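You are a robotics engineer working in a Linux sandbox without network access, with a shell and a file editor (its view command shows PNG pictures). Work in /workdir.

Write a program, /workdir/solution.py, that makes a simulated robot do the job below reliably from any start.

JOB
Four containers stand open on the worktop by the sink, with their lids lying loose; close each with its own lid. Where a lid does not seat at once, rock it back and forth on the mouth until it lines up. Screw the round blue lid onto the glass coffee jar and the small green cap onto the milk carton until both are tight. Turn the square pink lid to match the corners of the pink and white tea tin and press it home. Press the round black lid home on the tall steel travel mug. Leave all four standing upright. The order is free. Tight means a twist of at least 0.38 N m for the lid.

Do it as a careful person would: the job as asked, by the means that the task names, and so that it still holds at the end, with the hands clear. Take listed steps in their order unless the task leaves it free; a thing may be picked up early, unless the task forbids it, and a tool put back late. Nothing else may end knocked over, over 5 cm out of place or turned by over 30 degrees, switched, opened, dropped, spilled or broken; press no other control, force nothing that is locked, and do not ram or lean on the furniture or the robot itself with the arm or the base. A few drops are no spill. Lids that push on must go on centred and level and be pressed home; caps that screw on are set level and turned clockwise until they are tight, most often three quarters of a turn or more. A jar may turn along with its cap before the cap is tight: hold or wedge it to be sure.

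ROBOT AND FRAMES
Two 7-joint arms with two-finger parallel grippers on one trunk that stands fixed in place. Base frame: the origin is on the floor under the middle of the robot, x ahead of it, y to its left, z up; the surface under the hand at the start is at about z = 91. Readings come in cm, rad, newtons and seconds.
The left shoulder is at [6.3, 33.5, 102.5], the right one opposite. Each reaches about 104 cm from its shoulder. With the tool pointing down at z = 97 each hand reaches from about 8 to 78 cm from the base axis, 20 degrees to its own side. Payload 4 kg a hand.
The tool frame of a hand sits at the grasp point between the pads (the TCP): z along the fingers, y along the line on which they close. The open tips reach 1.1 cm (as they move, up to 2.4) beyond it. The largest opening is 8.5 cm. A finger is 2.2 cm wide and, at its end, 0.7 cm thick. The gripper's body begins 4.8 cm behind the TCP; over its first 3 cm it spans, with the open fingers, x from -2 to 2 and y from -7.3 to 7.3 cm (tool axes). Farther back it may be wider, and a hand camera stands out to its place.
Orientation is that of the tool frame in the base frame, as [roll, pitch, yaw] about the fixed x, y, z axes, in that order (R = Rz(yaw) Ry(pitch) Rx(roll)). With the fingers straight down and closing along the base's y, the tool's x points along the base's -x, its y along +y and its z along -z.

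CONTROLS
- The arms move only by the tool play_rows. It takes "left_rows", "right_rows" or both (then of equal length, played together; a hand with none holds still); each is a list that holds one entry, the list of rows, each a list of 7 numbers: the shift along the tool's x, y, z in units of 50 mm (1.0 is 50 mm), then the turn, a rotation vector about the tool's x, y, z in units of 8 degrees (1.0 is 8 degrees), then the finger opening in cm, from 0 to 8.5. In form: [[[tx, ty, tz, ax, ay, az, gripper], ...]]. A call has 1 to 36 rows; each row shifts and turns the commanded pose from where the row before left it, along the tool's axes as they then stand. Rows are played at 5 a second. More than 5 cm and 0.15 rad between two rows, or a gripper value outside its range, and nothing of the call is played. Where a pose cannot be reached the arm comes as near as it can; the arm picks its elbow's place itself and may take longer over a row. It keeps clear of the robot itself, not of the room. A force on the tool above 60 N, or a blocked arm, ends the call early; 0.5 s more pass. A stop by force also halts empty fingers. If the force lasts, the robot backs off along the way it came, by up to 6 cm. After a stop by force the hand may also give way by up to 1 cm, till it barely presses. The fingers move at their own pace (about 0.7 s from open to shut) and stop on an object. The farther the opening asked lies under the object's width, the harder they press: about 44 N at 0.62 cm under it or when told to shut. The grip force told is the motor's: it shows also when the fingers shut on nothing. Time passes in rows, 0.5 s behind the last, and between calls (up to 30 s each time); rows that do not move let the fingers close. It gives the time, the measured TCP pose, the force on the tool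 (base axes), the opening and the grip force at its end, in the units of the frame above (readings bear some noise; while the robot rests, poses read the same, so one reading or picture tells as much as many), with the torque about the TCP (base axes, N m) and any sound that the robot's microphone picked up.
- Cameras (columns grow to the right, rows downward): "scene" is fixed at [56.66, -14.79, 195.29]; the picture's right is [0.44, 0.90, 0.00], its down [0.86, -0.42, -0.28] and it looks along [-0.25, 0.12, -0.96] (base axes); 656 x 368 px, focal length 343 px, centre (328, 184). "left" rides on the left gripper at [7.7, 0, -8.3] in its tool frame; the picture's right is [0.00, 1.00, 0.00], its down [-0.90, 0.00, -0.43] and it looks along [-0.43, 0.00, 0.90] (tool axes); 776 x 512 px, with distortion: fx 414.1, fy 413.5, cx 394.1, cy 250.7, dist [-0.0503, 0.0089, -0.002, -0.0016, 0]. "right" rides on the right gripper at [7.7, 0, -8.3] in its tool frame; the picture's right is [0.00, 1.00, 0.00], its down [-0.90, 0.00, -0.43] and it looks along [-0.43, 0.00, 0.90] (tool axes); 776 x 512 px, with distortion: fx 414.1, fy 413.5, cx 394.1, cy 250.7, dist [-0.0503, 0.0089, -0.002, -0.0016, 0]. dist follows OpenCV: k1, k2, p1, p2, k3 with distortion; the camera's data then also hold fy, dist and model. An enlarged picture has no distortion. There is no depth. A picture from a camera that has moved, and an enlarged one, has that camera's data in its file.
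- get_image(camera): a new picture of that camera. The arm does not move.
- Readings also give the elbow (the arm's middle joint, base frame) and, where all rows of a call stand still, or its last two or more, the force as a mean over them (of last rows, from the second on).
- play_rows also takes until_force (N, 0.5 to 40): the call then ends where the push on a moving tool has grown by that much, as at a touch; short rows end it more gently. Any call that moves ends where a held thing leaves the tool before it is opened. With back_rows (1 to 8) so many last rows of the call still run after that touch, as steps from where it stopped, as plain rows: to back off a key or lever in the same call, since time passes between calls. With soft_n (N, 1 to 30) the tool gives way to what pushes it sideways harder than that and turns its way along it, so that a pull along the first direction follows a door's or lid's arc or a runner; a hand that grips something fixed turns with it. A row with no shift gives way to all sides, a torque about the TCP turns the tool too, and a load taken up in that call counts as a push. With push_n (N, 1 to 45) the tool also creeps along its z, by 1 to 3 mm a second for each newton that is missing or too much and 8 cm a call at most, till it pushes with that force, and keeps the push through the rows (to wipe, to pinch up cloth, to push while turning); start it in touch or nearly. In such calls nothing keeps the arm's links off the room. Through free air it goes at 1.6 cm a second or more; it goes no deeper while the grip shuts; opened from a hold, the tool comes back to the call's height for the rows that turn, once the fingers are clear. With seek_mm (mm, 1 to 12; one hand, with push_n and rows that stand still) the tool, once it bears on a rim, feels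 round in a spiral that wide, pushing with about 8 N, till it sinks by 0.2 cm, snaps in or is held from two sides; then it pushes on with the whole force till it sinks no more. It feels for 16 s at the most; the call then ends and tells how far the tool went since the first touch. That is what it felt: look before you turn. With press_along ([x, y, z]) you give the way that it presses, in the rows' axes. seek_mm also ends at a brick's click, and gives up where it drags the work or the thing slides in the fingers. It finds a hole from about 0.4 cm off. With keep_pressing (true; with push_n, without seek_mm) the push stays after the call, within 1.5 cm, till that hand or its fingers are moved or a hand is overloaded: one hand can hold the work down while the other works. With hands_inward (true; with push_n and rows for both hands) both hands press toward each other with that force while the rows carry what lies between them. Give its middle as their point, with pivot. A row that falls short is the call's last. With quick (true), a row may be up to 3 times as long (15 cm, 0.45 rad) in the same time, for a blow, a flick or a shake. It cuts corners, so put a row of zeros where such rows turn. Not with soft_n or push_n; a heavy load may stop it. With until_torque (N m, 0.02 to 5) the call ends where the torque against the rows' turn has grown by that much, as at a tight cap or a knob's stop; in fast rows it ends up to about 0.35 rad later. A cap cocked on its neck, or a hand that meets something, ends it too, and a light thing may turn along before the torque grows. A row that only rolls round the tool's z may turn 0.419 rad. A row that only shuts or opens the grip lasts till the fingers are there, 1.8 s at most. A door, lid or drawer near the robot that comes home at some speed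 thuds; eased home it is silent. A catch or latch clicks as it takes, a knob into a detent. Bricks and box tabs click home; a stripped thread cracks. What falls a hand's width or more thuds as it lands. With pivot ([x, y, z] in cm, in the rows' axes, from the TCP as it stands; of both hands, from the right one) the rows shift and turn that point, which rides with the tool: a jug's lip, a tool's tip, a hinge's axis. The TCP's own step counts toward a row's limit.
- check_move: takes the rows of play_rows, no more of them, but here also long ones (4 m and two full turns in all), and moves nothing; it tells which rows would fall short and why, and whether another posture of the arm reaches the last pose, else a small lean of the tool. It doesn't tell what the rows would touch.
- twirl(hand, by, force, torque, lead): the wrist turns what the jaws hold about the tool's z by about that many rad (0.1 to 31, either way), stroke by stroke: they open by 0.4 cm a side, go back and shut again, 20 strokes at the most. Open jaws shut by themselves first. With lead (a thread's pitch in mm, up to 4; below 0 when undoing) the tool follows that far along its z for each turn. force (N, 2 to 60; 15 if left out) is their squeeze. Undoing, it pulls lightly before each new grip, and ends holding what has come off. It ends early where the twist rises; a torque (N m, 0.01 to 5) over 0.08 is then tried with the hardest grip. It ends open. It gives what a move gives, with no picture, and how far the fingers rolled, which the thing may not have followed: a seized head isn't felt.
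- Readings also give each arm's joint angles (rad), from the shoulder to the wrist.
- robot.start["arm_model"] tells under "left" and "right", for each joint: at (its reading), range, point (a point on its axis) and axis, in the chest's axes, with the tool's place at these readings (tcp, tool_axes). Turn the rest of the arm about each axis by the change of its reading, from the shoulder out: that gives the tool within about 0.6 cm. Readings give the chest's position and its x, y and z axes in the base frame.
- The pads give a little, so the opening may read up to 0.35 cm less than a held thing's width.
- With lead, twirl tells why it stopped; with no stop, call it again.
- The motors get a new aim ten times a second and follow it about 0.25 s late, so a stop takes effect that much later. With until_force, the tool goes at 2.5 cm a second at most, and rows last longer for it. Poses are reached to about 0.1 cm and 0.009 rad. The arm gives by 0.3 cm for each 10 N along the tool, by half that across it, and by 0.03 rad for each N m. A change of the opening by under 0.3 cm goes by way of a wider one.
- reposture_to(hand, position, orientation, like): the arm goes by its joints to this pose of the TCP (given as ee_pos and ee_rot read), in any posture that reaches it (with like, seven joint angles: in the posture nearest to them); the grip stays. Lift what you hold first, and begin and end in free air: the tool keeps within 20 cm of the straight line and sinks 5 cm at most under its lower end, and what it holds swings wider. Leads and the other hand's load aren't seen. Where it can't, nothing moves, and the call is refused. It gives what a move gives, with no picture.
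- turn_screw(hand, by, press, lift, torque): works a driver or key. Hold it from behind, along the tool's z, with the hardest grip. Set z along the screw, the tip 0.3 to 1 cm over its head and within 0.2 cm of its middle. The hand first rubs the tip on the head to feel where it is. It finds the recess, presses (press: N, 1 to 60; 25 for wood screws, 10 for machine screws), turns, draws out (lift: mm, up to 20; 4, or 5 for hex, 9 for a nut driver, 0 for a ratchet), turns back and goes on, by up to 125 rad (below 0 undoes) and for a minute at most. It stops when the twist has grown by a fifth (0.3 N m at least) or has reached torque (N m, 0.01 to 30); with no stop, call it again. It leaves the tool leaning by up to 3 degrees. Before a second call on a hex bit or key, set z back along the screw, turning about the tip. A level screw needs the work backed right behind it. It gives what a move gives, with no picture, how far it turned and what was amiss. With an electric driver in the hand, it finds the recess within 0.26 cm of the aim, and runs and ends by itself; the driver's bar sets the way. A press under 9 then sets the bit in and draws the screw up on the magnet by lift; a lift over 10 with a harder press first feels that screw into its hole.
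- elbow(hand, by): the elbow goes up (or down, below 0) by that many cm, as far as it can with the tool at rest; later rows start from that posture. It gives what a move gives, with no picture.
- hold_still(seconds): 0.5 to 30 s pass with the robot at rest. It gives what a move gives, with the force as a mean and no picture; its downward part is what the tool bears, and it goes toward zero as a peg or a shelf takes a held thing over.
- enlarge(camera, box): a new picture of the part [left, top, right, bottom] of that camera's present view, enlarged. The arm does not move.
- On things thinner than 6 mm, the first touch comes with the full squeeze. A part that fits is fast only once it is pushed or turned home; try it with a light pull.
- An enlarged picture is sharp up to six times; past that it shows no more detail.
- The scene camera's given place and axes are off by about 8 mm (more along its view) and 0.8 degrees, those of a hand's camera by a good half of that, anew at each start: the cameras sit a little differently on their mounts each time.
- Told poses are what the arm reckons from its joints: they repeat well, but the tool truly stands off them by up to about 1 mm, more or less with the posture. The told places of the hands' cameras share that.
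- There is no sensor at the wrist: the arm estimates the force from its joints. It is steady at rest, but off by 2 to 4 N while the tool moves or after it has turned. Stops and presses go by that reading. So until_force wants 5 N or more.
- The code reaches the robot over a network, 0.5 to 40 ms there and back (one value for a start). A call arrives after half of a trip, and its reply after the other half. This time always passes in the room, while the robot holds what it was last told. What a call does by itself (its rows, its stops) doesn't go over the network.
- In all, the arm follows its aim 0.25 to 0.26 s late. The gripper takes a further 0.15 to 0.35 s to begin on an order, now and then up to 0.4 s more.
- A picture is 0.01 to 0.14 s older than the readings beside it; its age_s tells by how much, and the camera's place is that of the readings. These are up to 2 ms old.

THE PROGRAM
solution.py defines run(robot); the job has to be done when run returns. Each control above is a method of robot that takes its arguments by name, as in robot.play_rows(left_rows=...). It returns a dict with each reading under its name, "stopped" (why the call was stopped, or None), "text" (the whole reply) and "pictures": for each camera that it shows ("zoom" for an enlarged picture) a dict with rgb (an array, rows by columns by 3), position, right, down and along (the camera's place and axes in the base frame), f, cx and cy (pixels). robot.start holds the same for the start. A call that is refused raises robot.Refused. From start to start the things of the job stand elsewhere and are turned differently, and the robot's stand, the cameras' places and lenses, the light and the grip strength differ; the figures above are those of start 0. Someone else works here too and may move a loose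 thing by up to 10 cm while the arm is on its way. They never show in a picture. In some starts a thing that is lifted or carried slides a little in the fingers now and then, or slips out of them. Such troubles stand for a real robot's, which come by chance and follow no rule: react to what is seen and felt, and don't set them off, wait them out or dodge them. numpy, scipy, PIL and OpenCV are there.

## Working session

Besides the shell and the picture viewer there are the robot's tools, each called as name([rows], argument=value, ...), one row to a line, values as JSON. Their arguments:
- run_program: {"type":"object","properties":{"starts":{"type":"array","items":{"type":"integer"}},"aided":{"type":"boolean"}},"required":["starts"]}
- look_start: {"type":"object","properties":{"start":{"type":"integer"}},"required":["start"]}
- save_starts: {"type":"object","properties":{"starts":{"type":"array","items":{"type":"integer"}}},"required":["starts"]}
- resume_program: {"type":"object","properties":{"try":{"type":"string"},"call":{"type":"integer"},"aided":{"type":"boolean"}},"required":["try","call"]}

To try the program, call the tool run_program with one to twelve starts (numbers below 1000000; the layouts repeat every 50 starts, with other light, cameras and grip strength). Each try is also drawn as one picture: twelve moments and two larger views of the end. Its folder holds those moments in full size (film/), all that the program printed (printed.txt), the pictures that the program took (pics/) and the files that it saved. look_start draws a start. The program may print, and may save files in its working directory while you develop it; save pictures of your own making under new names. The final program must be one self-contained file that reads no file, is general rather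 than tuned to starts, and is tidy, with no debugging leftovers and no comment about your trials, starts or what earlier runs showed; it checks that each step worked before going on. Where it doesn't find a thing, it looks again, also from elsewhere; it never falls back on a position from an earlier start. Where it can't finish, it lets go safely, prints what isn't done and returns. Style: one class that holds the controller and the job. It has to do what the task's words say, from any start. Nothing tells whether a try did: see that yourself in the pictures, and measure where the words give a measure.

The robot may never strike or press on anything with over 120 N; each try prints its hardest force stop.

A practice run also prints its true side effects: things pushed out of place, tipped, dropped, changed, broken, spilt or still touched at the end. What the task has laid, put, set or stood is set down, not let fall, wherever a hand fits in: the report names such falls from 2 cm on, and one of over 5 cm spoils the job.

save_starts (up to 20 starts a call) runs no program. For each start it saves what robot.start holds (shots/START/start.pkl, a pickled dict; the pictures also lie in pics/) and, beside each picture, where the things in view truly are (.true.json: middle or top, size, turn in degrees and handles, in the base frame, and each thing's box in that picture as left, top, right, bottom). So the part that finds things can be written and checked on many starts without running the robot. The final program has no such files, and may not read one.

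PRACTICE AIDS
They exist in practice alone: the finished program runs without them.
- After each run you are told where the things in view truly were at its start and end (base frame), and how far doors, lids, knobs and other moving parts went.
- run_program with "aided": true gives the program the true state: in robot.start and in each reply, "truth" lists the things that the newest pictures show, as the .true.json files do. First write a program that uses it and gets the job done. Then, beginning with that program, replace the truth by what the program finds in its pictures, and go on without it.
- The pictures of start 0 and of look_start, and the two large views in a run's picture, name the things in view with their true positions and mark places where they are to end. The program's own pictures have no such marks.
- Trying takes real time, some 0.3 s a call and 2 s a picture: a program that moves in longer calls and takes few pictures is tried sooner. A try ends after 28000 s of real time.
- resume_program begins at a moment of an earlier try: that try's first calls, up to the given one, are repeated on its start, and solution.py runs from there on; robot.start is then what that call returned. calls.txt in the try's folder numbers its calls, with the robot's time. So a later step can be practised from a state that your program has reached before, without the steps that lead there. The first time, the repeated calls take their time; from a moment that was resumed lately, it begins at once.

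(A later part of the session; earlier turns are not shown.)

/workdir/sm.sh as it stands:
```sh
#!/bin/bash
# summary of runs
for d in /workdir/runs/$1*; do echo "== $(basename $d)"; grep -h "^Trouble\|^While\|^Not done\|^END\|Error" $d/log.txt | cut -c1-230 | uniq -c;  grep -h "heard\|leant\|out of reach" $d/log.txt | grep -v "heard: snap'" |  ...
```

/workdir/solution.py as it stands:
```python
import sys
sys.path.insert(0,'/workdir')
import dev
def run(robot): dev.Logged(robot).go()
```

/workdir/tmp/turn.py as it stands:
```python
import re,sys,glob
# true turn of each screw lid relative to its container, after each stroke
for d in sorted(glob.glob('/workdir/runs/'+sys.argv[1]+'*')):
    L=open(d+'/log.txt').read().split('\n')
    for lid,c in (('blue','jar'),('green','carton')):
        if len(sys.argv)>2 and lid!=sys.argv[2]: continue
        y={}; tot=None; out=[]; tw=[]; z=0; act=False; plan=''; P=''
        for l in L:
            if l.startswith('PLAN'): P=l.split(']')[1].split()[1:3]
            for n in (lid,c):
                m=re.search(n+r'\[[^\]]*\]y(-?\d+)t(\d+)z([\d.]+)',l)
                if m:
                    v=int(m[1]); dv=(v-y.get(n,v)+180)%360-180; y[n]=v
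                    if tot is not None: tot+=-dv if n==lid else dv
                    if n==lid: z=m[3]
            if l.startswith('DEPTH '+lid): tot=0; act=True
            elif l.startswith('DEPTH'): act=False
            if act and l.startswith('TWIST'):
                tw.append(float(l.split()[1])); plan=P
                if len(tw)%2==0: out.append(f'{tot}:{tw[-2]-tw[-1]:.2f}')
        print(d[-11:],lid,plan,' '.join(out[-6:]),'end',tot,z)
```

run_program(starts=[200,202,205,207,208,209,212,213,214,217,219,225], aided=true)

```text
start 200: the program ran to its end; ended at 955 s after 561 calls; force stops 0; side effects: none; picture: runs/039_start200/film.png
truly, at the start (base frame, cm): coffee jar middle [38.0, 4.4, 99.1], turned 65.0 degrees; tea tin middle [58.0, -27.3, 96.6], turned -4.0 degrees; long life milk carton middle [50.8, -14.5, 101.1], turned 93.0 degrees; travel mug middle [53.8, 5.3, 98.6], turned 71.0 degrees; lid middle [28.0, -14.0, 92.3], turned 90.0 degrees; lid middle [30.0, -28.0, 91.9], turned 90.0 degrees; lid middle [28.0, 16.0, 92.5], turned 90.0 degrees; lid middle [28.0, 0.0, 91.5], turned 90.0 degrees; washing-up liquid pump middle [66.7, -29.2, 109.4], slid to -0.0 (shut 0.0, open 1.3); lid middle [72.0, -9.2, 112.0], turned 90.0 degrees; washing-up liquid middle [67.8, -29.2, 98.6], turned 90.0 degrees
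truly, at the end (base frame, cm): coffee jar middle [37.9, 4.6, 99.1], turned 54.0 degrees; tea tin middle [58.0, -27.5, 96.6], turned -1.0 degrees; long life milk carton middle [51.1, -14.5, 101.1], turned 88.0 degrees; travel mug middle [53.8, 5.3, 98.6], turned 71.0 degrees; lid middle [58.0, -27.5, 101.7], turned -1.0 degrees; lid middle [51.1, -14.5, 111.1], turned 140.0 degrees
truly, parts that move: washing-up liquid pump slides from 0 (shut) to 13 (open) mm: -0 at the start, -0 to -0 on the way, -0 at the end; tap spout turns from 0 (shut) to 60 (open) degrees: 0 at the start, 0 to 0 on the way, 0 at the end; top left service counter drawer slides from 0 (shut) to 475 (open) mm: 0 at the start, 0 to 0 on the way, 0 at the end; second left service counter drawer slides from 0 (shut) to 475 (open) mm: 0 at the start, 0 to 0 on the way, 0 at the end

start 202: the program ran to its end; ended at 817 s after 459 calls; force stops 0; side effects: none; picture: runs/039_start202/film.png
truly, at the start (base frame, cm): coffee jar middle [52.2, -19.3, 99.1], turned 179.0 degrees; tea tin middle [70.6, -18.1, 96.6], turned 104.0 degrees; long life milk carton middle [60.0, 3.4, 101.1], turned 80.0 degrees; travel mug middle [51.3, 22.2, 98.6], turned 58.0 degrees; lid middle [38.0, 16.0, 92.5], turned 90.0 degrees; lid middle [38.0, -14.0, 92.3], turned 90.0 degrees; lid middle [40.0, -28.0, 91.9], turned 90.0 degrees; lid middle [38.0, 0.0, 91.5], turned 90.0 degrees
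truly, at the end (base frame, cm): coffee jar middle [52.5, -19.1, 99.1], turned 177.0 degrees; tea tin middle [70.6, -18.1, 96.6], turned 104.0 degrees; long life milk carton middle [60.0, 3.4, 101.1], turned 77.0 degrees; travel mug middle [51.3, 22.1, 98.6], turned 58.0 degrees; lid middle [51.3, 22.1, 107.0], turned 67.0 degrees; lid middle [52.5, -19.1, 106.3], turned 169.0 degrees
truly, parts that move: washing-up liquid pump slides from 0 (shut) to 13 (open) mm: -0 at the start, -0 to -0 on the way, -0 at the end

start 205: the program ran to its end; ended at 841 s after 480 calls; force stops 0; side effects: none; picture: runs/039_start205/film.png
truly, at the start (base frame, cm): coffee jar middle [40.2, -7.8, 99.1], turned 79.0 degrees; tea tin middle [39.2, -22.7, 96.6], turned 88.0 degrees; long life milk carton middle [57.1, 18.6, 101.1], turned -110.0 degrees; travel mug middle [46.4, 5.0, 98.6], turned -142.0 degrees; lid middle [30.0, -18.0, 91.9], turned 90.0 degrees; lid middle [28.0, 10.0, 91.5], turned 90.0 degrees; lid middle [28.0, -4.0, 92.3], turned 90.0 degrees; lid middle [28.0, 26.0, 92.5], turned 90.0 degrees; washing-up liquid pump middle [66.7, -24.4, 109.4], slid to -0.0 (shut 0.0, open 1.3); lid middle [72.0, -4.4, 112.0], turned 90.0 degrees; washing-up liquid middle [67.8, -24.4, 98.6], turned 90.0 degrees; top left service counter drawer middle [42.5, 8.4, 78.7], slid to 0.0 (shut 0.0, open 47.5)
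truly, at the end (base frame, cm): coffee jar middle [40.1, -7.9, 99.1], turned 76.0 degrees; tea tin middle [39.5, -22.7, 96.6], turned 89.0 degrees; long life milk carton middle [57.0, 18.5, 101.1], turned -110.0 degrees; travel mug middle [46.4, 5.0, 98.6], turned -142.0 degrees; lid middle [39.5, -22.7, 101.7], turned 89.0 degrees; tap spout middle [65.0, -56.1, 118.2], turned to 0.0 degrees (shut 0.0, open 60.0); lid middle [57.0, 18.5, 111.1], turned -97.0 degrees
truly, parts that move: washing-up liquid pump slides from 0 (shut) to 13 (open) mm: -0 at the start, -0 to -0 on the way, -0 at the end; top left service counter drawer slides from 0 (shut) to 475 (open) mm: 0 at the start, 0 to 0 on the way, 0 at the end; tap spout turns from 0 (shut) to 60 (open) degrees: 0 at the start, 0 to 0 on the way, 0 at the end; second left service counter drawer slides from 0 (shut) to 475 (open) mm: 0 at the start, 0 to 0 on the way, 0 at the end

start 207: the program ran to its end; ended at 809 s after 479 calls; force stops 0; side effects: none; picture: runs/039_start207/film.png
truly, at the start (base frame, cm): coffee jar middle [45.5, -7.7, 99.1], turned 162.0 degrees; tea tin middle [48.0, -24.1, 96.6], turned 162.0 degrees; long life milk carton middle [48.1, 8.1, 101.1], turned 106.0 degrees; travel mug middle [60.8, 8.9, 98.6], turned -156.0 degrees; lid middle [30.0, -18.0, 91.9], turned 90.0 degrees; lid middle [28.0, -4.0, 92.3], turned 90.0 degrees; lid middle [28.0, 10.0, 91.5], turned 90.0 degrees; washing-up liquid pump middle [66.7, -18.3, 109.4], slid to -0.0 (shut 0.0, open 1.3); lid middle [28.0, 26.0, 92.5], turned 90.0 degrees; lid middle [72.0, 1.7, 112.0], turned 90.0 degrees; washing-up liquid middle [67.8, -18.3, 98.6], turned 90.0 degrees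; water bottle middle [72.0, 1.7, 101.6], turned 90.0 degrees
truly, at the end (base frame, cm): coffee jar middle [45.5, -7.8, 99.1], turned 158.0 degrees; tea tin middle [48.2, -24.0, 96.6], turned 162.0 degrees; long life milk carton middle [48.2, 8.1, 101.1], turned 102.0 degrees; travel mug middle [60.8, 8.9, 98.6], turned -156.0 degrees; tap spout middle [65.0, -56.0, 118.2], turned to 0.0 degrees (shut 0.0, open 60.0); lid middle [48.2, -24.0, 101.7], turned 73.0 degrees
truly, parts that move: washing-up liquid pump slides from 0 (shut) to 13 (open) mm: -0 at the start, -0 to -0 on the way, -0 at the end; tap spout turns from 0 (shut) to 60 (open) degrees: 0 at the start, 0 to 0 on the way, 0 at the end; tap lever turns from 0 (shut) to 40 (open) degrees: -0 at the start, -0 to -0 on the way, -0 at the end

start 208: the program ran to its end; ended at 883 s after 530 calls; force stops 0; side effects: none; picture: runs/039_start208/film.png
truly, at the start (base frame, cm): coffee jar middle [50.4, -15.6, 99.1], turned -9.0 degrees; tea tin middle [66.4, -26.2, 96.6], turned -51.0 degrees; long life milk carton middle [77.3, 0.0, 101.1], turned -59.0 degrees; travel mug middle [59.8, 7.7, 98.6], turned -93.0 degrees; lid middle [38.0, 16.0, 92.5], turned 90.0 degrees; lid middle [38.0, -14.0, 92.3], turned 90.0 degrees; lid middle [40.0, -28.0, 91.9], turned 90.0 degrees; lid middle [38.0, 0.0, 91.5], turned 90.0 degrees
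truly, at the end (base frame, cm): coffee jar middle [50.1, -15.6, 99.1], turned -18.0 degrees; tea tin middle [66.4, -26.2, 96.6], turned -51.0 degrees; long life milk carton middle [76.9, -0.1, 101.1], turned -66.0 degrees; travel mug middle [59.8, 7.7, 98.6], turned -93.0 degrees; lid middle [50.1, -15.6, 106.3], turned 162.0 degrees
truly, parts that move: washing-up liquid pump slides from 0 (shut) to 13 (open) mm: -0 at the start, -0 to -0 on the way, -0 at the end; tap spout turns from 0 (shut) to 60 (open) degrees: 0 at the start, 0 to 0 on the way, 0 at the end; top left service counter drawer slides from 0 (shut) to 475 (open) mm: 0 at the start, 0 to 0 on the way, 0 at the end; second left service counter drawer slides from 0 (shut) to 475 (open) mm: 0 at the start, 0 to 0 on the way, 0 at the end

start 209: the program ran to its end; ended at 745 s after 430 calls; force stops 0; side effects: none; picture: runs/039_start209/film.png
truly, at the start (base frame, cm): coffee jar middle [49.1, -9.2, 99.1], turned -141.0 degrees; tea tin middle [53.0, -34.7, 96.6], turned 111.0 degrees; long life milk carton middle [49.4, 5.0, 101.1], turned -126.0 degrees; travel mug middle [46.5, 21.1, 98.6], turned 138.0 degrees; lid middle [28.0, -14.0, 92.3], turned 90.0 degrees; lid middle [28.0, 16.0, 92.5], turned 90.0 degrees; lid middle [30.0, -28.0, 91.9], turned 90.0 degrees; washing-up liquid pump middle [61.7, -25.0, 109.4], slid to -0.0 (shut 0.0, open 1.3); lid middle [28.0, 0.0, 91.5], turned 90.0 degrees; lid middle [67.0, -5.0, 112.0], turned 90.0 degrees; washing-up liquid middle [62.8, -25.0, 98.6], turned 90.0 degrees; water bottle middle [67.0, -5.0, 101.6], turned 90.0 degrees
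truly, at the end (base frame, cm): coffee jar middle [48.9, -9.2, 99.1], turned -145.0 degrees; tea tin middle [53.0, -34.7, 96.6], turned 111.0 degrees; long life milk carton middle [49.5, 4.0, 101.1], turned -126.0 degrees; travel mug middle [46.5, 21.1, 98.6], turned 138.0 degrees; lid middle [53.0, -34.7, 101.7], turned 21.0 degrees; lid middle [46.5, 21.1, 107.0], turned 110.0 degrees; tap spout middle [65.0, -66.1, 118.2], turned to 0.0 degrees (shut 0.0, open 60.0); washing-up liquid pump middle [61.7, -25.0, 109.4], slid to -0.0 (shut 0.0, open 1.3)
truly, parts that move: washing-up liquid pump slides from 0 (shut) to 13 (open) mm: -0 at the start, -0 to -0 on the way, -0 at the end; tap spout turns from 0 (shut) to 60 (open) degrees: 0 at the start, 0 to 0 on the way, 0 at the end; top left service counter drawer slides from 0 (shut) to 475 (open) mm: 0 at the start, 0 to 0 on the way, 0 at the end; second left service counter drawer slides from 0 (shut) to 475 (open) mm: 0 at the start, 0 to 0 on the way, 0 at the end; tap lever turns from 0 (shut) to 40 (open) degrees: -0 at the start, -0 to -0 on the way, -0 at the end

start 212: the program ran to its end; ended at 708 s after 392 calls; force stops 0; side effects: none; picture: runs/039_start212/film.png
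truly, at the start (base frame, cm): coffee jar middle [41.4, -16.1, 99.1], turned 87.0 degrees; tea tin middle [55.0, -15.4, 96.6], turned -131.0 degrees; long life milk carton middle [42.5, 8.2, 101.1], turned 145.0 degrees; travel mug middle [60.7, 12.3, 98.6], turned -98.0 degrees; lid middle [30.0, -23.0, 91.9], turned 90.0 degrees; lid middle [28.0, -9.0, 92.3], turned 90.0 degrees; lid middle [28.0, 21.0, 92.5], turned 90.0 degrees; lid middle [28.0, 5.0, 91.5], turned 90.0 degrees; washing-up liquid pump middle [66.7, -25.7, 109.4], slid to -0.0 (shut 0.0, open 1.3); lid middle [72.0, -5.7, 112.0], turned 90.0 degrees; washing-up liquid middle [67.8, -25.7, 98.6], turned 90.0 degrees
truly, at the end (base frame, cm): coffee jar middle [41.6, -16.2, 99.1], turned 82.0 degrees; tea tin middle [55.0, -15.4, 96.6], turned -131.0 degrees; long life milk carton middle [42.4, 8.5, 101.1], turned 144.0 degrees; travel mug middle [60.7, 12.3, 98.6], turned -98.0 degrees; tap spout middle [65.0, -61.1, 118.2], turned to 0.0 degrees (shut 0.0, open 60.0); lid middle [41.6, -16.2, 106.3], turned 179.0 degrees
truly, parts that move: washing-up liquid pump slides from 0 (shut) to 13 (open) mm: -0 at the start, -0 to -0 on the way, -0 at the end; tap spout turns from 0 (shut) to 60 (open) degrees: 0 at the start, 0 to 0 on the way, 0 at the end; top left service counter drawer slides from 0 (shut) to 475 (open) mm: 0 at the start, 0 to 0 on the way, 0 at the end; second left service counter drawer slides from 0 (shut) to 475 (open) mm: 0 at the start, 0 to 0 on the way, 0 at the end

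start 213: the program ran to its end; ended at 1364 s after 736 calls; force stops 0; side effects: none; picture: runs/039_start213/film.png
truly, at the start (base frame, cm): coffee jar middle [45.2, 0.9, 99.1], turned -95.0 degrees; tea tin middle [58.5, -26.4, 96.6], turned -19.0 degrees; long life milk carton middle [62.7, -1.8, 101.1], turned -72.0 degrees; travel mug middle [50.9, 26.5, 98.6], turned 119.0 degrees; lid middle [38.0, -9.0, 92.3], turned 90.0 degrees; lid middle [38.0, 21.0, 92.5], turned 90.0 degrees; lid middle [40.0, -23.0, 91.9], turned 90.0 degrees; lid middle [38.0, 5.0, 91.5], turned 90.0 degrees
truly, at the end (base frame, cm): coffee jar middle [45.2, 0.8, 99.1], turned -109.0 degrees; tea tin middle [58.6, -26.4, 96.6], turned -19.0 degrees; long life milk carton middle [62.7, -1.8, 101.1], turned -73.0 degrees; travel mug middle [50.9, 26.5, 98.6], turned 119.0 degrees; lid middle [58.6, -26.4, 101.7], turned -20.0 degrees
truly, parts that move: washing-up liquid pump slides from 0 (shut) to 13 (open) mm: -0 at the start, -0 to -0 on the way, -0 at the end; tap spout turns from 0 (shut) to 60 (open) degrees: 0 at the start, 0 to 0 on the way, 0 at the end; top left service counter drawer slides from 0 (shut) to 475 (open) mm: 0 at the start, 0 to 0 on the way, 0 at the end; second left service counter drawer slides from 0 (shut) to 475 (open) mm: 0 at the start, 0 to 0 on the way, 0 at the end

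start 214: the program ran to its end; ended at 861 s after 488 calls; force stops 0; side effects: none; picture: runs/039_start214/film.png
truly, at the start (base frame, cm): coffee jar middle [48.3, -11.1, 99.1], turned 67.0 degrees; tea tin middle [54.0, -26.0, 96.6], turned 81.0 degrees; long life milk carton middle [60.8, 3.2, 101.1], turned -37.0 degrees; travel mug middle [56.4, 20.2, 98.6], turned 155.0 degrees; lid middle [30.0, -23.0, 91.9], turned 90.0 degrees; lid middle [28.0, -9.0, 92.3], turned 90.0 degrees; lid middle [28.0, 21.0, 92.5], turned 90.0 degrees; lid middle [28.0, 5.0, 91.5], turned 90.0 degrees; washing-up liquid pump middle [66.7, -27.5, 109.4], slid to -0.0 (shut 0.0, open 1.3); lid middle [72.0, -7.5, 112.0], turned 90.0 degrees; washing-up liquid middle [67.8, -27.5, 98.6], turned 90.0 degrees
truly, at the end (base frame, cm): coffee jar middle [48.3, -11.0, 99.1], turned 61.0 degrees; tea tin middle [54.3, -26.1, 96.6], turned 81.0 degrees; long life milk carton middle [60.4, 2.5, 101.1], turned -40.0 degrees; travel mug middle [56.4, 20.2, 98.6], turned 155.0 degrees; lid middle [54.3, -26.1, 101.7], turned -10.0 degrees; lid middle [56.4, 20.2, 107.0], turned 150.0 degrees
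truly, parts that move: washing-up liquid pump slides from 0 (shut) to 13 (open) mm: -0 at the start, -0 to -0 on the way, -0 at the end; tap spout turns from 0 (shut) to 60 (open) degrees: 0 at the start, 0 to 0 on the way, 0 at the end

start 217: the program ran to its end; ended at 912 s after 518 calls; force stops 0; side effects: none; picture: runs/039_start217/film.png
truly, at the start (base frame, cm): coffee jar middle [43.5, -10.2, 99.1], turned 115.0 degrees; tea tin middle [60.9, -21.1, 96.6], turned 135.0 degrees; long life milk carton middle [65.9, 2.6, 101.1], turned -151.0 degrees; travel mug middle [52.3, 7.4, 98.6], turned 56.0 degrees; lid middle [33.0, -9.0, 92.3], turned 90.0 degrees; lid middle [35.0, -23.0, 91.9], turned 90.0 degrees; lid middle [33.0, 5.0, 91.5], turned 90.0 degrees; lid middle [33.0, 21.0, 92.5], turned 90.0 degrees; washing-up liquid pump middle [71.7, -26.7, 109.4], slid to -0.0 (shut 0.0, open 1.3)
truly, at the end (base frame, cm): coffee jar middle [43.5, -10.2, 99.1], turned 111.0 degrees; tea tin middle [60.9, -21.1, 96.6], turned 135.0 degrees; long life milk carton middle [65.7, 2.8, 101.1], turned -151.0 degrees; travel mug middle [52.3, 7.4, 98.6], turned 56.0 degrees; tap spout middle [70.0, -61.1, 118.2], turned to 0.0 degrees (shut 0.0, open 60.0)
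truly, parts that move: washing-up liquid pump slides from 0 (shut) to 13 (open) mm: -0 at the start, -0 to -0 on the way, -0 at the end; tap spout turns from 0 (shut) to 60 (open) degrees: 0 at the start, 0 to 0 on the way, 0 at the end

start 219: the program ran to its end; ended at 770 s after 432 calls; force stops 0; side effects: none; picture: runs/039_start219/film.png
truly, at the start (base frame, cm): coffee jar middle [65.9, -1.1, 99.1], turned -178.0 degrees; tea tin middle [55.0, -23.6, 96.6], turned 53.0 degrees; long life milk carton middle [77.2, 25.7, 101.1], turned 112.0 degrees; travel mug middle [64.5, 25.7, 98.6], turned -101.0 degrees; lid middle [38.0, 21.0, 92.5], turned 90.0 degrees; lid middle [38.0, -9.0, 92.3], turned 90.0 degrees; lid middle [40.0, -23.0, 91.9], turned 90.0 degrees; lid middle [38.0, 5.0, 91.5], turned 90.0 degrees
truly, at the end (base frame, cm): coffee jar middle [66.0, -1.2, 99.1], turned 172.0 degrees; tea tin middle [55.2, -23.5, 96.6], turned 52.0 degrees; long life milk carton middle [77.0, 25.6, 101.1], turned 108.0 degrees; travel mug middle [64.5, 25.7, 98.6], turned -101.0 degrees; lid middle [55.2, -23.5, 101.7], turned 52.0 degrees
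truly, parts that move: tap spout turns from 0 (shut) to 60 (open) degrees: 0 at the start, 0 to 0 on the way, 0 at the end; washing-up liquid pump slides from 0 (shut) to 13 (open) mm: -0 at the start, -0 to -0 on the way, -0 at the end

start 225: the program ran to its end; ended at 770 s after 434 calls; force stops 0; side effects: none; picture: runs/039_start225/film.png
truly, at the start (base frame, cm): coffee jar middle [57.2, -17.0, 99.1], turned 168.0 degrees; tea tin middle [59.4, -1.7, 96.6], turned -43.0 degrees; long life milk carton middle [34.8, 11.7, 101.1], turned -169.0 degrees; travel mug middle [67.4, 16.1, 98.6], turned 142.0 degrees; lid middle [38.0, -9.0, 92.3], turned 90.0 degrees; lid middle [38.0, 21.0, 92.5], turned 90.0 degrees; lid middle [38.0, 5.0, 91.5], turned 90.0 degrees; lid middle [40.0, -23.0, 91.9], turned 90.0 degrees
truly, at the end (base frame, cm): coffee jar middle [57.2, -17.1, 99.1], turned 162.0 degrees; tea tin middle [59.4, -1.7, 96.6], turned -43.0 degrees; long life milk carton middle [35.0, 12.0, 101.1], turned -170.0 degrees; travel mug middle [67.4, 16.1, 98.6], turned 142.0 degrees; lid middle [35.0, 12.0, 111.1], turned -175.0 degrees
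truly, parts that move: washing-up liquid pump slides from 0 (shut) to 13 (open) mm: -0 at the start, -0 to -0 on the way, -0 at the end; tap spout turns from 0 (shut) to 60 (open) degrees: 0 at the start, 0 to 0 on the way, 0 at the end; top left service counter drawer slides from 0 (shut) to 475 (open) mm: 0 at the start, 0 to 0 on the way, 0 at the end; second left service counter drawer slides from 0 (shut) to 475 (open) mm: 0 at the start, 0 to 0 on the way, 0 at the end
```

```bash
cd /workdir && ./sm.sh 039 4 2>&1 | head -150; python tmp/turn.py 039
```

```text
== 039_start200
      1 Trouble with the pink lid: it slipped out of the fingers.
      1 END closed {'black', 'green', 'blue', 'pink'} real 1868 robot 955.0 {'pink': 100.8, 'black': 105.5, 'blue': 105.0, 'green': 110.5}
61 109.4 job/close/put/approach/move  pink[24.0, -26.7, 91.9]y82t0z91.0 ['heard: thud', 'stopped in row 8 (right hand): the held thing left the tool; ']
== 039_start202
      1 Trouble with the black lid: it does not go home.
      1 END closed {'green', 'black', 'blue', 'pink'} real 1495 robot 817.4 {'pink': 100.8, 'black': 105.5, 'blue': 105.0, 'green': 110.5}
== 039_start205
      1 END closed {'blue', 'pink', 'green', 'black'} real 1568 robot 841.0 {'pink': 100.8, 'black': 105.7, 'blue': 105.0, 'green': 110.5}
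== 039_start207
      2 Trouble with the pink lid: stopped in row 5 (right hand): the held thing left the tool; the commanded pose is now the measured one.
      1 END closed {'pink', 'blue', 'green', 'black'} real 1491 robot 809.0 {'pink': 100.8, 'black': 105.7, 'blue': 105.0, 'green': 110.5}
== 039_start208
      1 END closed {'blue', 'pink', 'green', 'black'} real 1652 robot 883.5 {'pink': 100.9, 'black': 105.7, 'blue': 105.0, 'green': 110.5}
== 039_start209
      1 END closed {'blue', 'green', 'black', 'pink'} real 1346 robot 744.9 {'pink': 100.8, 'black': 105.5, 'blue': 105.0, 'green': 110.5}
== 039_start212
      1 END closed {'green', 'black', 'pink', 'blue'} real 1308 robot 708.3 {'pink': 100.8, 'black': 105.5, 'blue': 105.0, 'green': 110.5}
== 039_start213
      1 Trouble with the pink lid: stopped in row 5 (right hand): the held thing left the tool; the commanded pose is now the measured one.
      2 Trouble with the black lid: it slipped out of the fingers.
      3 Trouble with the black lid: there is no way to lay it flat.
      1 Not done: the travel mug is not closed with the black lid.
      1 END closed {'green', 'blue', 'pink'} real 2644 robot 1363.7 {'pink': 100.8, 'black': 117.7, 'blue': 105.0, 'green': 110.5}
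166 304.4 job/close/put/approach/move  ['heard: thud, thud, thud', 'stopped in row 8 (left hand): the held thing left the tool; ']
== 039_start214
      1 END closed {'pink', 'blue', 'black', 'green'} real 1577 robot 860.5 {'pink': 100.8, 'black': 105.5, 'blue': 105.0, 'green': 110.5}
== 039_start217
      1 Trouble with the pink lid: stopped in row 5 (right hand): the held thing left the tool; the commanded pose is now the measured one.
      1 END closed {'pink', 'green', 'black', 'blue'} real 1671 robot 912.0 {'pink': 100.8, 'black': 105.5, 'blue': 105.0, 'green': 110.5}
== 039_start219
      1 END closed {'pink', 'black', 'blue', 'green'} real 1538 robot 769.7 {'pink': 100.8, 'black': 105.5, 'blue': 105.0, 'green': 110.5}
== 039_start225
      1 END closed {'black', 'green', 'pink', 'blue'} real 1435 robot 770.2 {'pink': 100.9, 'black': 105.6, 'blue': 105.0, 'green': 110.5}
39_start200 blue ['15.0', '75.0'] 75:0.04 150:0.02 224:-0.02 267:0.57 271:0.89 end 270 105.0
39_start200 green ['40.0', '75.0'] 200:0.00 270:0.50 269:0.80 270:0.42 270:0.69 270:0.50 end 270 110.5
39_start202 blue ['15.0', '75.0'] 74:0.02 149:-0.09 224:0.07 264:0.64 270:1.05 end 270 105.0
39_start202 green ['28.0', '75.0'] 126:0.23 201:0.25 270:0.52 271:0.74 271:0.70 end 271 110.6
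39_start205 blue ['40.0', '40.0'] 117:0.20 157:-0.13 196:-0.04 236:0.23 267:0.70 269:0.81 end 269 105.0
39_start205 green ['40.0', '75.0'] 270:0.64 270:0.63 271:0.92 270:0.64 end 270 110.5
39_start207 blue ['0.0', '40.0'] 119:-0.02 159:0.13 199:0.15 239:-0.03 269:0.85 270:0.73 end 270 105.0
39_start207 green ['28.0', '75.0'] 123:0.06 198:0.01 270:0.02 270:0.70 270:0.89 end 270 110.5
39_start208 blue ['15.0', '40.0'] 160:-0.01 200:0.07 240:0.00 268:0.60 270:0.94 270:0.96 end 270 105.0
39_start208 green ['52.0', '75.0'] 270:1.01 270:0.49 270:0.62 270:0.79 270:0.75 end 269 110.5
39_start209 blue ['15.0', '40.0'] 119:-0.01 159:0.09 198:-0.11 238:0.05 270:1.04 270:0.84 end 270 105.0
39_start209 green ['15.0', '75.0'] 270:0.97 270:0.71 end 270 110.5
39_start212 blue ['28.0', '75.0'] 75:0.00 150:0.02 225:0.04 270:0.93 271:1.18 end 271 105.0
39_start212 green ['15.0', '120.0'] 269:0.72 269:0.90 end 270 110.5
39_start213 blue ['15.0', '40.0'] 118:0.07 158:0.06 198:0.03 238:0.01 268:0.86 270:0.85 end 270 105.0
39_start213 green ['40.0', '40.0'] 209:-0.07 249:0.21 269:0.54 269:0.43 269:0.30 269:0.24 end 269 110.5
39_start214 blue ['28.0', '40.0'] 159:0.12 199:-0.01 239:0.17 269:0.56 270:0.90 269:0.64 end 269 105.0
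39_start214 green ['28.0', '75.0'] 269:0.65 270:1.02 end 269 110.5
39_start217 blue ['15.0', '75.0'] 75:0.14 149:0.08 224:-0.03 266:0.62 270:0.90 270:0.78 end 270 105.0
39_start217 green ['40.0', '75.0'] 286:0.47 286:0.47 286:0.84 286:0.22 286:0.80 end 286 110.5
39_start219 blue ['28.0', '40.0'] 120:-0.02 160:0.11 200:0.12 240:0.00 271:1.10 270:1.33 end 270 105.0
39_start219 green ['64.0', '40.0'] 167:0.03 206:0.19 246:0.46 285:0.20 284:1.12 284:0.81 end 284 110.5
39_start225 blue ['15.0', '75.0'] 74:0.04 148:0.10 223:0.01 264:0.61 270:1.29 270:0.83 end 270 105.0
39_start225 green ['15.0', '120.0'] 270:0.67 270:0.97 end 270 110.5
```

```bash
cd /workdir && cat sm.sh cl.sh use.sh build.sh; ls; ls runs 2>/dev/null | tail -30
```

```text
#!/bin/bash
# summary of runs
for d in /workdir/runs/$1*; do echo "== $(basename $d)"; grep -h "^Trouble\|^While\|^Not done\|^END\|Error" $d/log.txt | cut -c1-230 | uniq -c;  grep -h "heard\|leant\|out of reach" $d/log.txt | grep -v "heard: snap'" | sed 's/ [lr] \[.* w [0-9.]*//' | cut -c1-260 | head -${2:-6}; done
#!/bin/bash
# cl.sh run from to [exclude]: log between call numbers
f=$(ls -d /workdir/runs/*$1 | tail -1)/log.txt
awk -v a=$2 -v b=$3 '$1+0>=a{f=1} $1+0>b{exit} f' $f | grep -v "shoot\|JOINTS\|twist [lr]${4:+\|$4}" | sed 's/close\///; s/tighten\///; s/feel_to\/move//; s/  */ /g; s/\[ /[/g; s/, /,/g; s/the torque grew by the amount asked/TORQUE/' | cut -c1-${W:-230}
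#!/bin/bash
cd /workdir; printf "import sys\nsys.path.insert(0,'/workdir')\nimport dev\ndef run(robot): dev.$1(robot).go()\n" > solution.py
#!/bin/bash
cd /workdir; cat src/*.py > core.py; python -c "import core" && (python -m pyflakes core.py 2>/dev/null; wc -l core.py)
__pycache__
build.sh
cl.sh
core.py
dev.py
ed.py
kin.py
last.sh
lg.sh
lib.py
mont.py
pics
runs
shots
sm.sh
solution.py
src
start0
tmp
use.sh
vis.py
037_start30
037_start50
037_start61
037_start62
037_start63
037_start66
038_start130
038_start70
038_start71
038_start72
038_start73
038_start74
038_start76
038_start78
038_start79
038_start81
038_start82
038_start83
039_start200
039_start202
039_start205
039_start207
039_start208
039_start209
039_start212
039_start213
039_start214
039_start217
039_start219
039_start225
```

```bash
cd /workdir && W=260 ./cl.sh 039_start213 150 230; ls runs/039_start213 runs/039_start213/film; cat runs/039_start213/printed.txt | tail -20
```

```text
151 264.9 job/regroup/survey/move r [36. -21.92 134.05 -0.38 28.02 -0.18] F [1.8,1.4,0.1] T [-0.31,0.34,0.01] w 8.51 
154 268.3 job/regroup/survey/withdraw/move r [27.96 -50.05 123.95 0.06 10.03 0.32] F [0.4,1.0,1.0] T [-0.26,0.2,-0.03] w 8.51 
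155 270.5 job/regroup/survey/withdraw r [28.01 -49.98 124.03 0.02 10.08 0.09] F [0.0,1.3,0.8] T [-0.27,0.09,0.06] w 8.51 
FIT mug 1.0 [50.91 26.59 91. -0. ]
FIT mug 1.0 [51.01 26.56 91. -0. ]
156 282.8 job/fetch/pick/reach_for/approach/move l [37.01 20.53 120.19 -80.21 12.49 -0.48] F [-0.6,1.1,-0.2] T [-0.06,-0.08,0.04] w 8.51 
159 292.8 job/fetch/pick/reach_for/approach/ l [37.11 20.56 100.11 -79.68 11.63 0.09] F [-0.1,0.0,0.6] T [0.0,0.14,0.05] w 8.51 
FIT black 0.96 [37.22 19.56 91. 0. ]
NOTE locate black [37.22 19.56 91. 0. ] err [0.02 0.06 0. 0. ]
162 296.0 job/fetch/pick/take/settle/ l [37.22 19.55 96.33 -80.34 12.09 -0.03] F [1.2,0.6,0.1] T [0.19,0.06,-0.03] w 8.51 
163 297.8 job/fetch/pick/take/settle/ l [37.25 19.48 93.33 -79.72 12.09 -0.09] F [-1.8,-0.3,-1.3] T [-0.16,-0.16,-0.07] w 8.51 
164 299.1 job/fetch/pick/take/grip/fingers l [37.23 19.48 93.34 -79.72 12.09 -0.09] F [-0.8,1.4,-1.7] T [-0.28,-0.06,-0.12] w 8.2 black[37.2,19.5,92.5]y97t0z91.0 
165 302.0 job/fetch/pick/move l [37.18 19.49 120.05 -79.68 12.09 0.09] F [-0.5,-0.5,-3.4] T [-0.16,0.04,-0.07] w 8.2 black[37.1,19.5,119.2]y97t0z117.7 
166 304.4 job/put/approach/move l [47.02 32.25 119.94 -60.97 11.97 -0.31] F [-1.2,1.2,-2.1] T [-0.4,-0.17,-0.09] w 7.03 ['heard: thud,thud,thud','stopped in row 8 (left hand): the held thing left the tool; ']
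Trouble with the black lid: it slipped out of the fingers.
167 307.1 job/regroup/clear/withdraw/move l [27.96 49.99 124.01 -0.25 10.08 -0.09] F [0.5,1.1,-1.7] T [-0.47,0.13,-0.11] w 8.51 
168 310.1 job/regroup/survey/move l [50.1 28.01 129.96 -60.13 44.63 -0.02] F [-0.9,0.5,-0.9] T [-0.28,-0.05,-0.08] w 8.51 
171 313.8 job/regroup/survey/move l [54.04 12.06 134.12 -9.68 41.31 -0.46] F [-1.2,1.5,-2.3] T [-0.26,-0.3,-0.24] w 8.51 
174 316.6 job/regroup/survey/move l [35.93 12.01 134.04 -0.14 28.13 0.28] F [0.1,0.9,-1.2] T [-0.31,-0.01,-0.27] w 8.51 
177 320.4 job/regroup/survey/withdraw/move l [27.95 49.94 123.99 -0.21 10.08 -0.2 ] F [-0.8,-0.1,-0.9] T [-0.1,-0.08,-0.09] w 8.51 
178 323.4 job/regroup/survey/withdraw l [27.98 50.08 123.96 0.18 10.08 0.02] F [-1.6,-0.3,-0.3] T [-0.31,-0.03,-0.14] w 8.51 
179 326.3 job/regroup/survey/move r [49.98 -35.99 130.02 60.27 44.81 -0.06] F [0.6,0.9,0.0] T [-0.29,0.03,0.07] w 8.51 
182 329.9 job/regroup/survey/move r [54.06 -21.98 134. 9.97 41.02 -0.07] F [1.7,1.8,0.5] T [-0.28,0.22,-0.06] w 8.51 
185 332.7 job/regroup/survey/move r [35.96 -22.02 134.1 -0.11 28.08 0.33] F [0.6,1.5,0.1] T [-0.39,0.09,-0.09] w 8.51 
188 336.1 job/regroup/survey/withdraw/move r [28.01 -50.06 124.02 0.17 10.03 0.32] F [-0.6,2.4,0.0] T [-0.27,0.04,-0.09] w 8.51 
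189 338.2 job/regroup/survey/withdraw r [28. -50.01 124. 0.13 10.08 0.09] F [-1.2,2.2,-0.5] T [-0.32,-0.12,0.06] w 8.51 
FIT mug 1.0 [50.95 26.62 91. 0. ]
FIT mug 1.0 [50.98 26.66 91. -0. ]
NOTE search black [30.75 -4.25 106. 0. ] err [-6.35 -23.75 -11.7 -0. ]
190 347.6 job/regroup/survey/move l [47. 36.94 129. -50.16 50.99 0.02] F [-1.6,0.6,-2.3] T [-0.35,-0.36,-0.12] w 8.51 
193 351.1 job/regroup/survey/move l [50.92 20.97 133.05 -0.16 46.81 0.06] F [-0.8,0.1,-1.2] T [-0.16,-0.35,-0.13] w 8.51 
196 353.9 job/regroup/survey/move l [32.99 20.82 133.05 10.26 34.09 -0.17] F [-0.7,0.7,-1.2] T [-0.32,-0.27,-0.08] w 8.51 
199 357.4 job/regroup/survey/withdraw/move l [28.01 50.07 124.05 -0. 10.03 -0.02] F [-1.0,-0.5,-0.7] T [-0.2,-0.26,-0.02] w 8.51 
200 360.2 job/regroup/survey/move r [47.03 -45. 128.96 49.9 50.71 -0.24] F [0.9,3.2,-0.7] T [-0.4,0.01,-0.07] w 8.51 
203 363.8 job/regroup/survey/move r [51.02 -30.92 133.1 0. 46.93 0.22] F [1.5,1.9,1.3] T [-0.28,0.13,-0.13] w 8.51 
206 366.6 job/regroup/survey/move r [32.89 -30.98 132.93 -9.85 34.49 -0.08] F [1.0,1.9,2.8] T [-0.25,0.27,-0.01] w 8.51 
209 369.6 job/regroup/survey/withdraw/move r [27.91 -49.97 124.01 -0.27 10.03 0.09] F [-0.3,2.6,-0.1] T [-0.45,-0.07,-0.09] w 8.51 
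FIT mug 1.0 [50.95 26.62 91. 0. ]
FIT mug 1.0 [50.98 26.66 91. -0. ]
FIT mug 0.96 [50.94 26.57 91. -0. ]
FIT mug 1.0 [50.95 26.65 91. 0. ]
FIT mug 0.91 [50.96 26.61 91. 0. ]
NOTE search black [64.5 4.25 92.5 0. ] err [27.4 -15.25 -25.2 -0. ]
Trouble with the black lid: there is no way to lay it flat.
210 389.8 job/regroup/survey/move l [50.08 27.97 129.96 -60.23 44.81 -0.02] F [-2.1,1.0,-2.8] T [-0.45,-0.34,0.13] w 8.51 
213 393.5 job/regroup/survey/move l [53.99 12.01 133.95 -10.01 40.91 -0.24] F [-1.4,0.9,-0.5] T [-0.18,-0.18,-0.15] w 8.51 
216 396.3 job/regroup/survey/move l [35.99 12.06 134.02 0.04 28.19 0.08] F [-1.4,0.4,-0.5] T [-0.12,-0.25,-0.07] w 8.51 
219 400.3 job/regroup/survey/withdraw/move l [28.06 50.07 123.97 0.1 10.2 -0.09] F [-0.7,0.7,-0.8] T [-0.34,-0.17,-0.12] w 8.51 
220 403.1 job/regroup/survey/withdraw l [28.05 50.09 123.97 0.08 10.2 -0.2 ] F [-0.3,0.6,-0.6] T [-0.41,-0.1,-0.21] w 8.51 
221 406.1 job/regroup/survey/move r [49.93 -35.97 129.89 60.28 44.81 0.06] F [-0.5,2.9,1.1] T [-0.52,-0.08,-0.15] w 8.51 
224 409.7 job/regroup/survey/move r [54.08 -21.95 133.98 10.04 40.62 0.29] F [1.0,2.7,0.7] T [-0.34,0.06,-0.14] w 8.51 
227 412.5 job/regroup/survey/move r [35.93 -21.95 133.91 -0.27 28.42 -0.18] F [1.2,2.4,-0.1] T [-0.35,0.05,-0.02] w 8.51 
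230 415.9 job/regroup/survey/withdraw/move r [28.02 -50.07 124. 0.06 9.97 0.32] F [0.2,1.4,1.8] T [-0.32,0.14,0.09] w 8.51 
runs/039_start213:
calls.txt
film
film.png
log.txt
pics
printed.txt
shots.pkl
solution.py

runs/039_start213/film:
00_0s.png
01_38s.png
02_91s.png
03_129s.png
04_208s.png
05_298s.png
06_468s.png
07_654s.png
08_806s.png
09_949s.png
10_1173s.png
11_1364s.png
```

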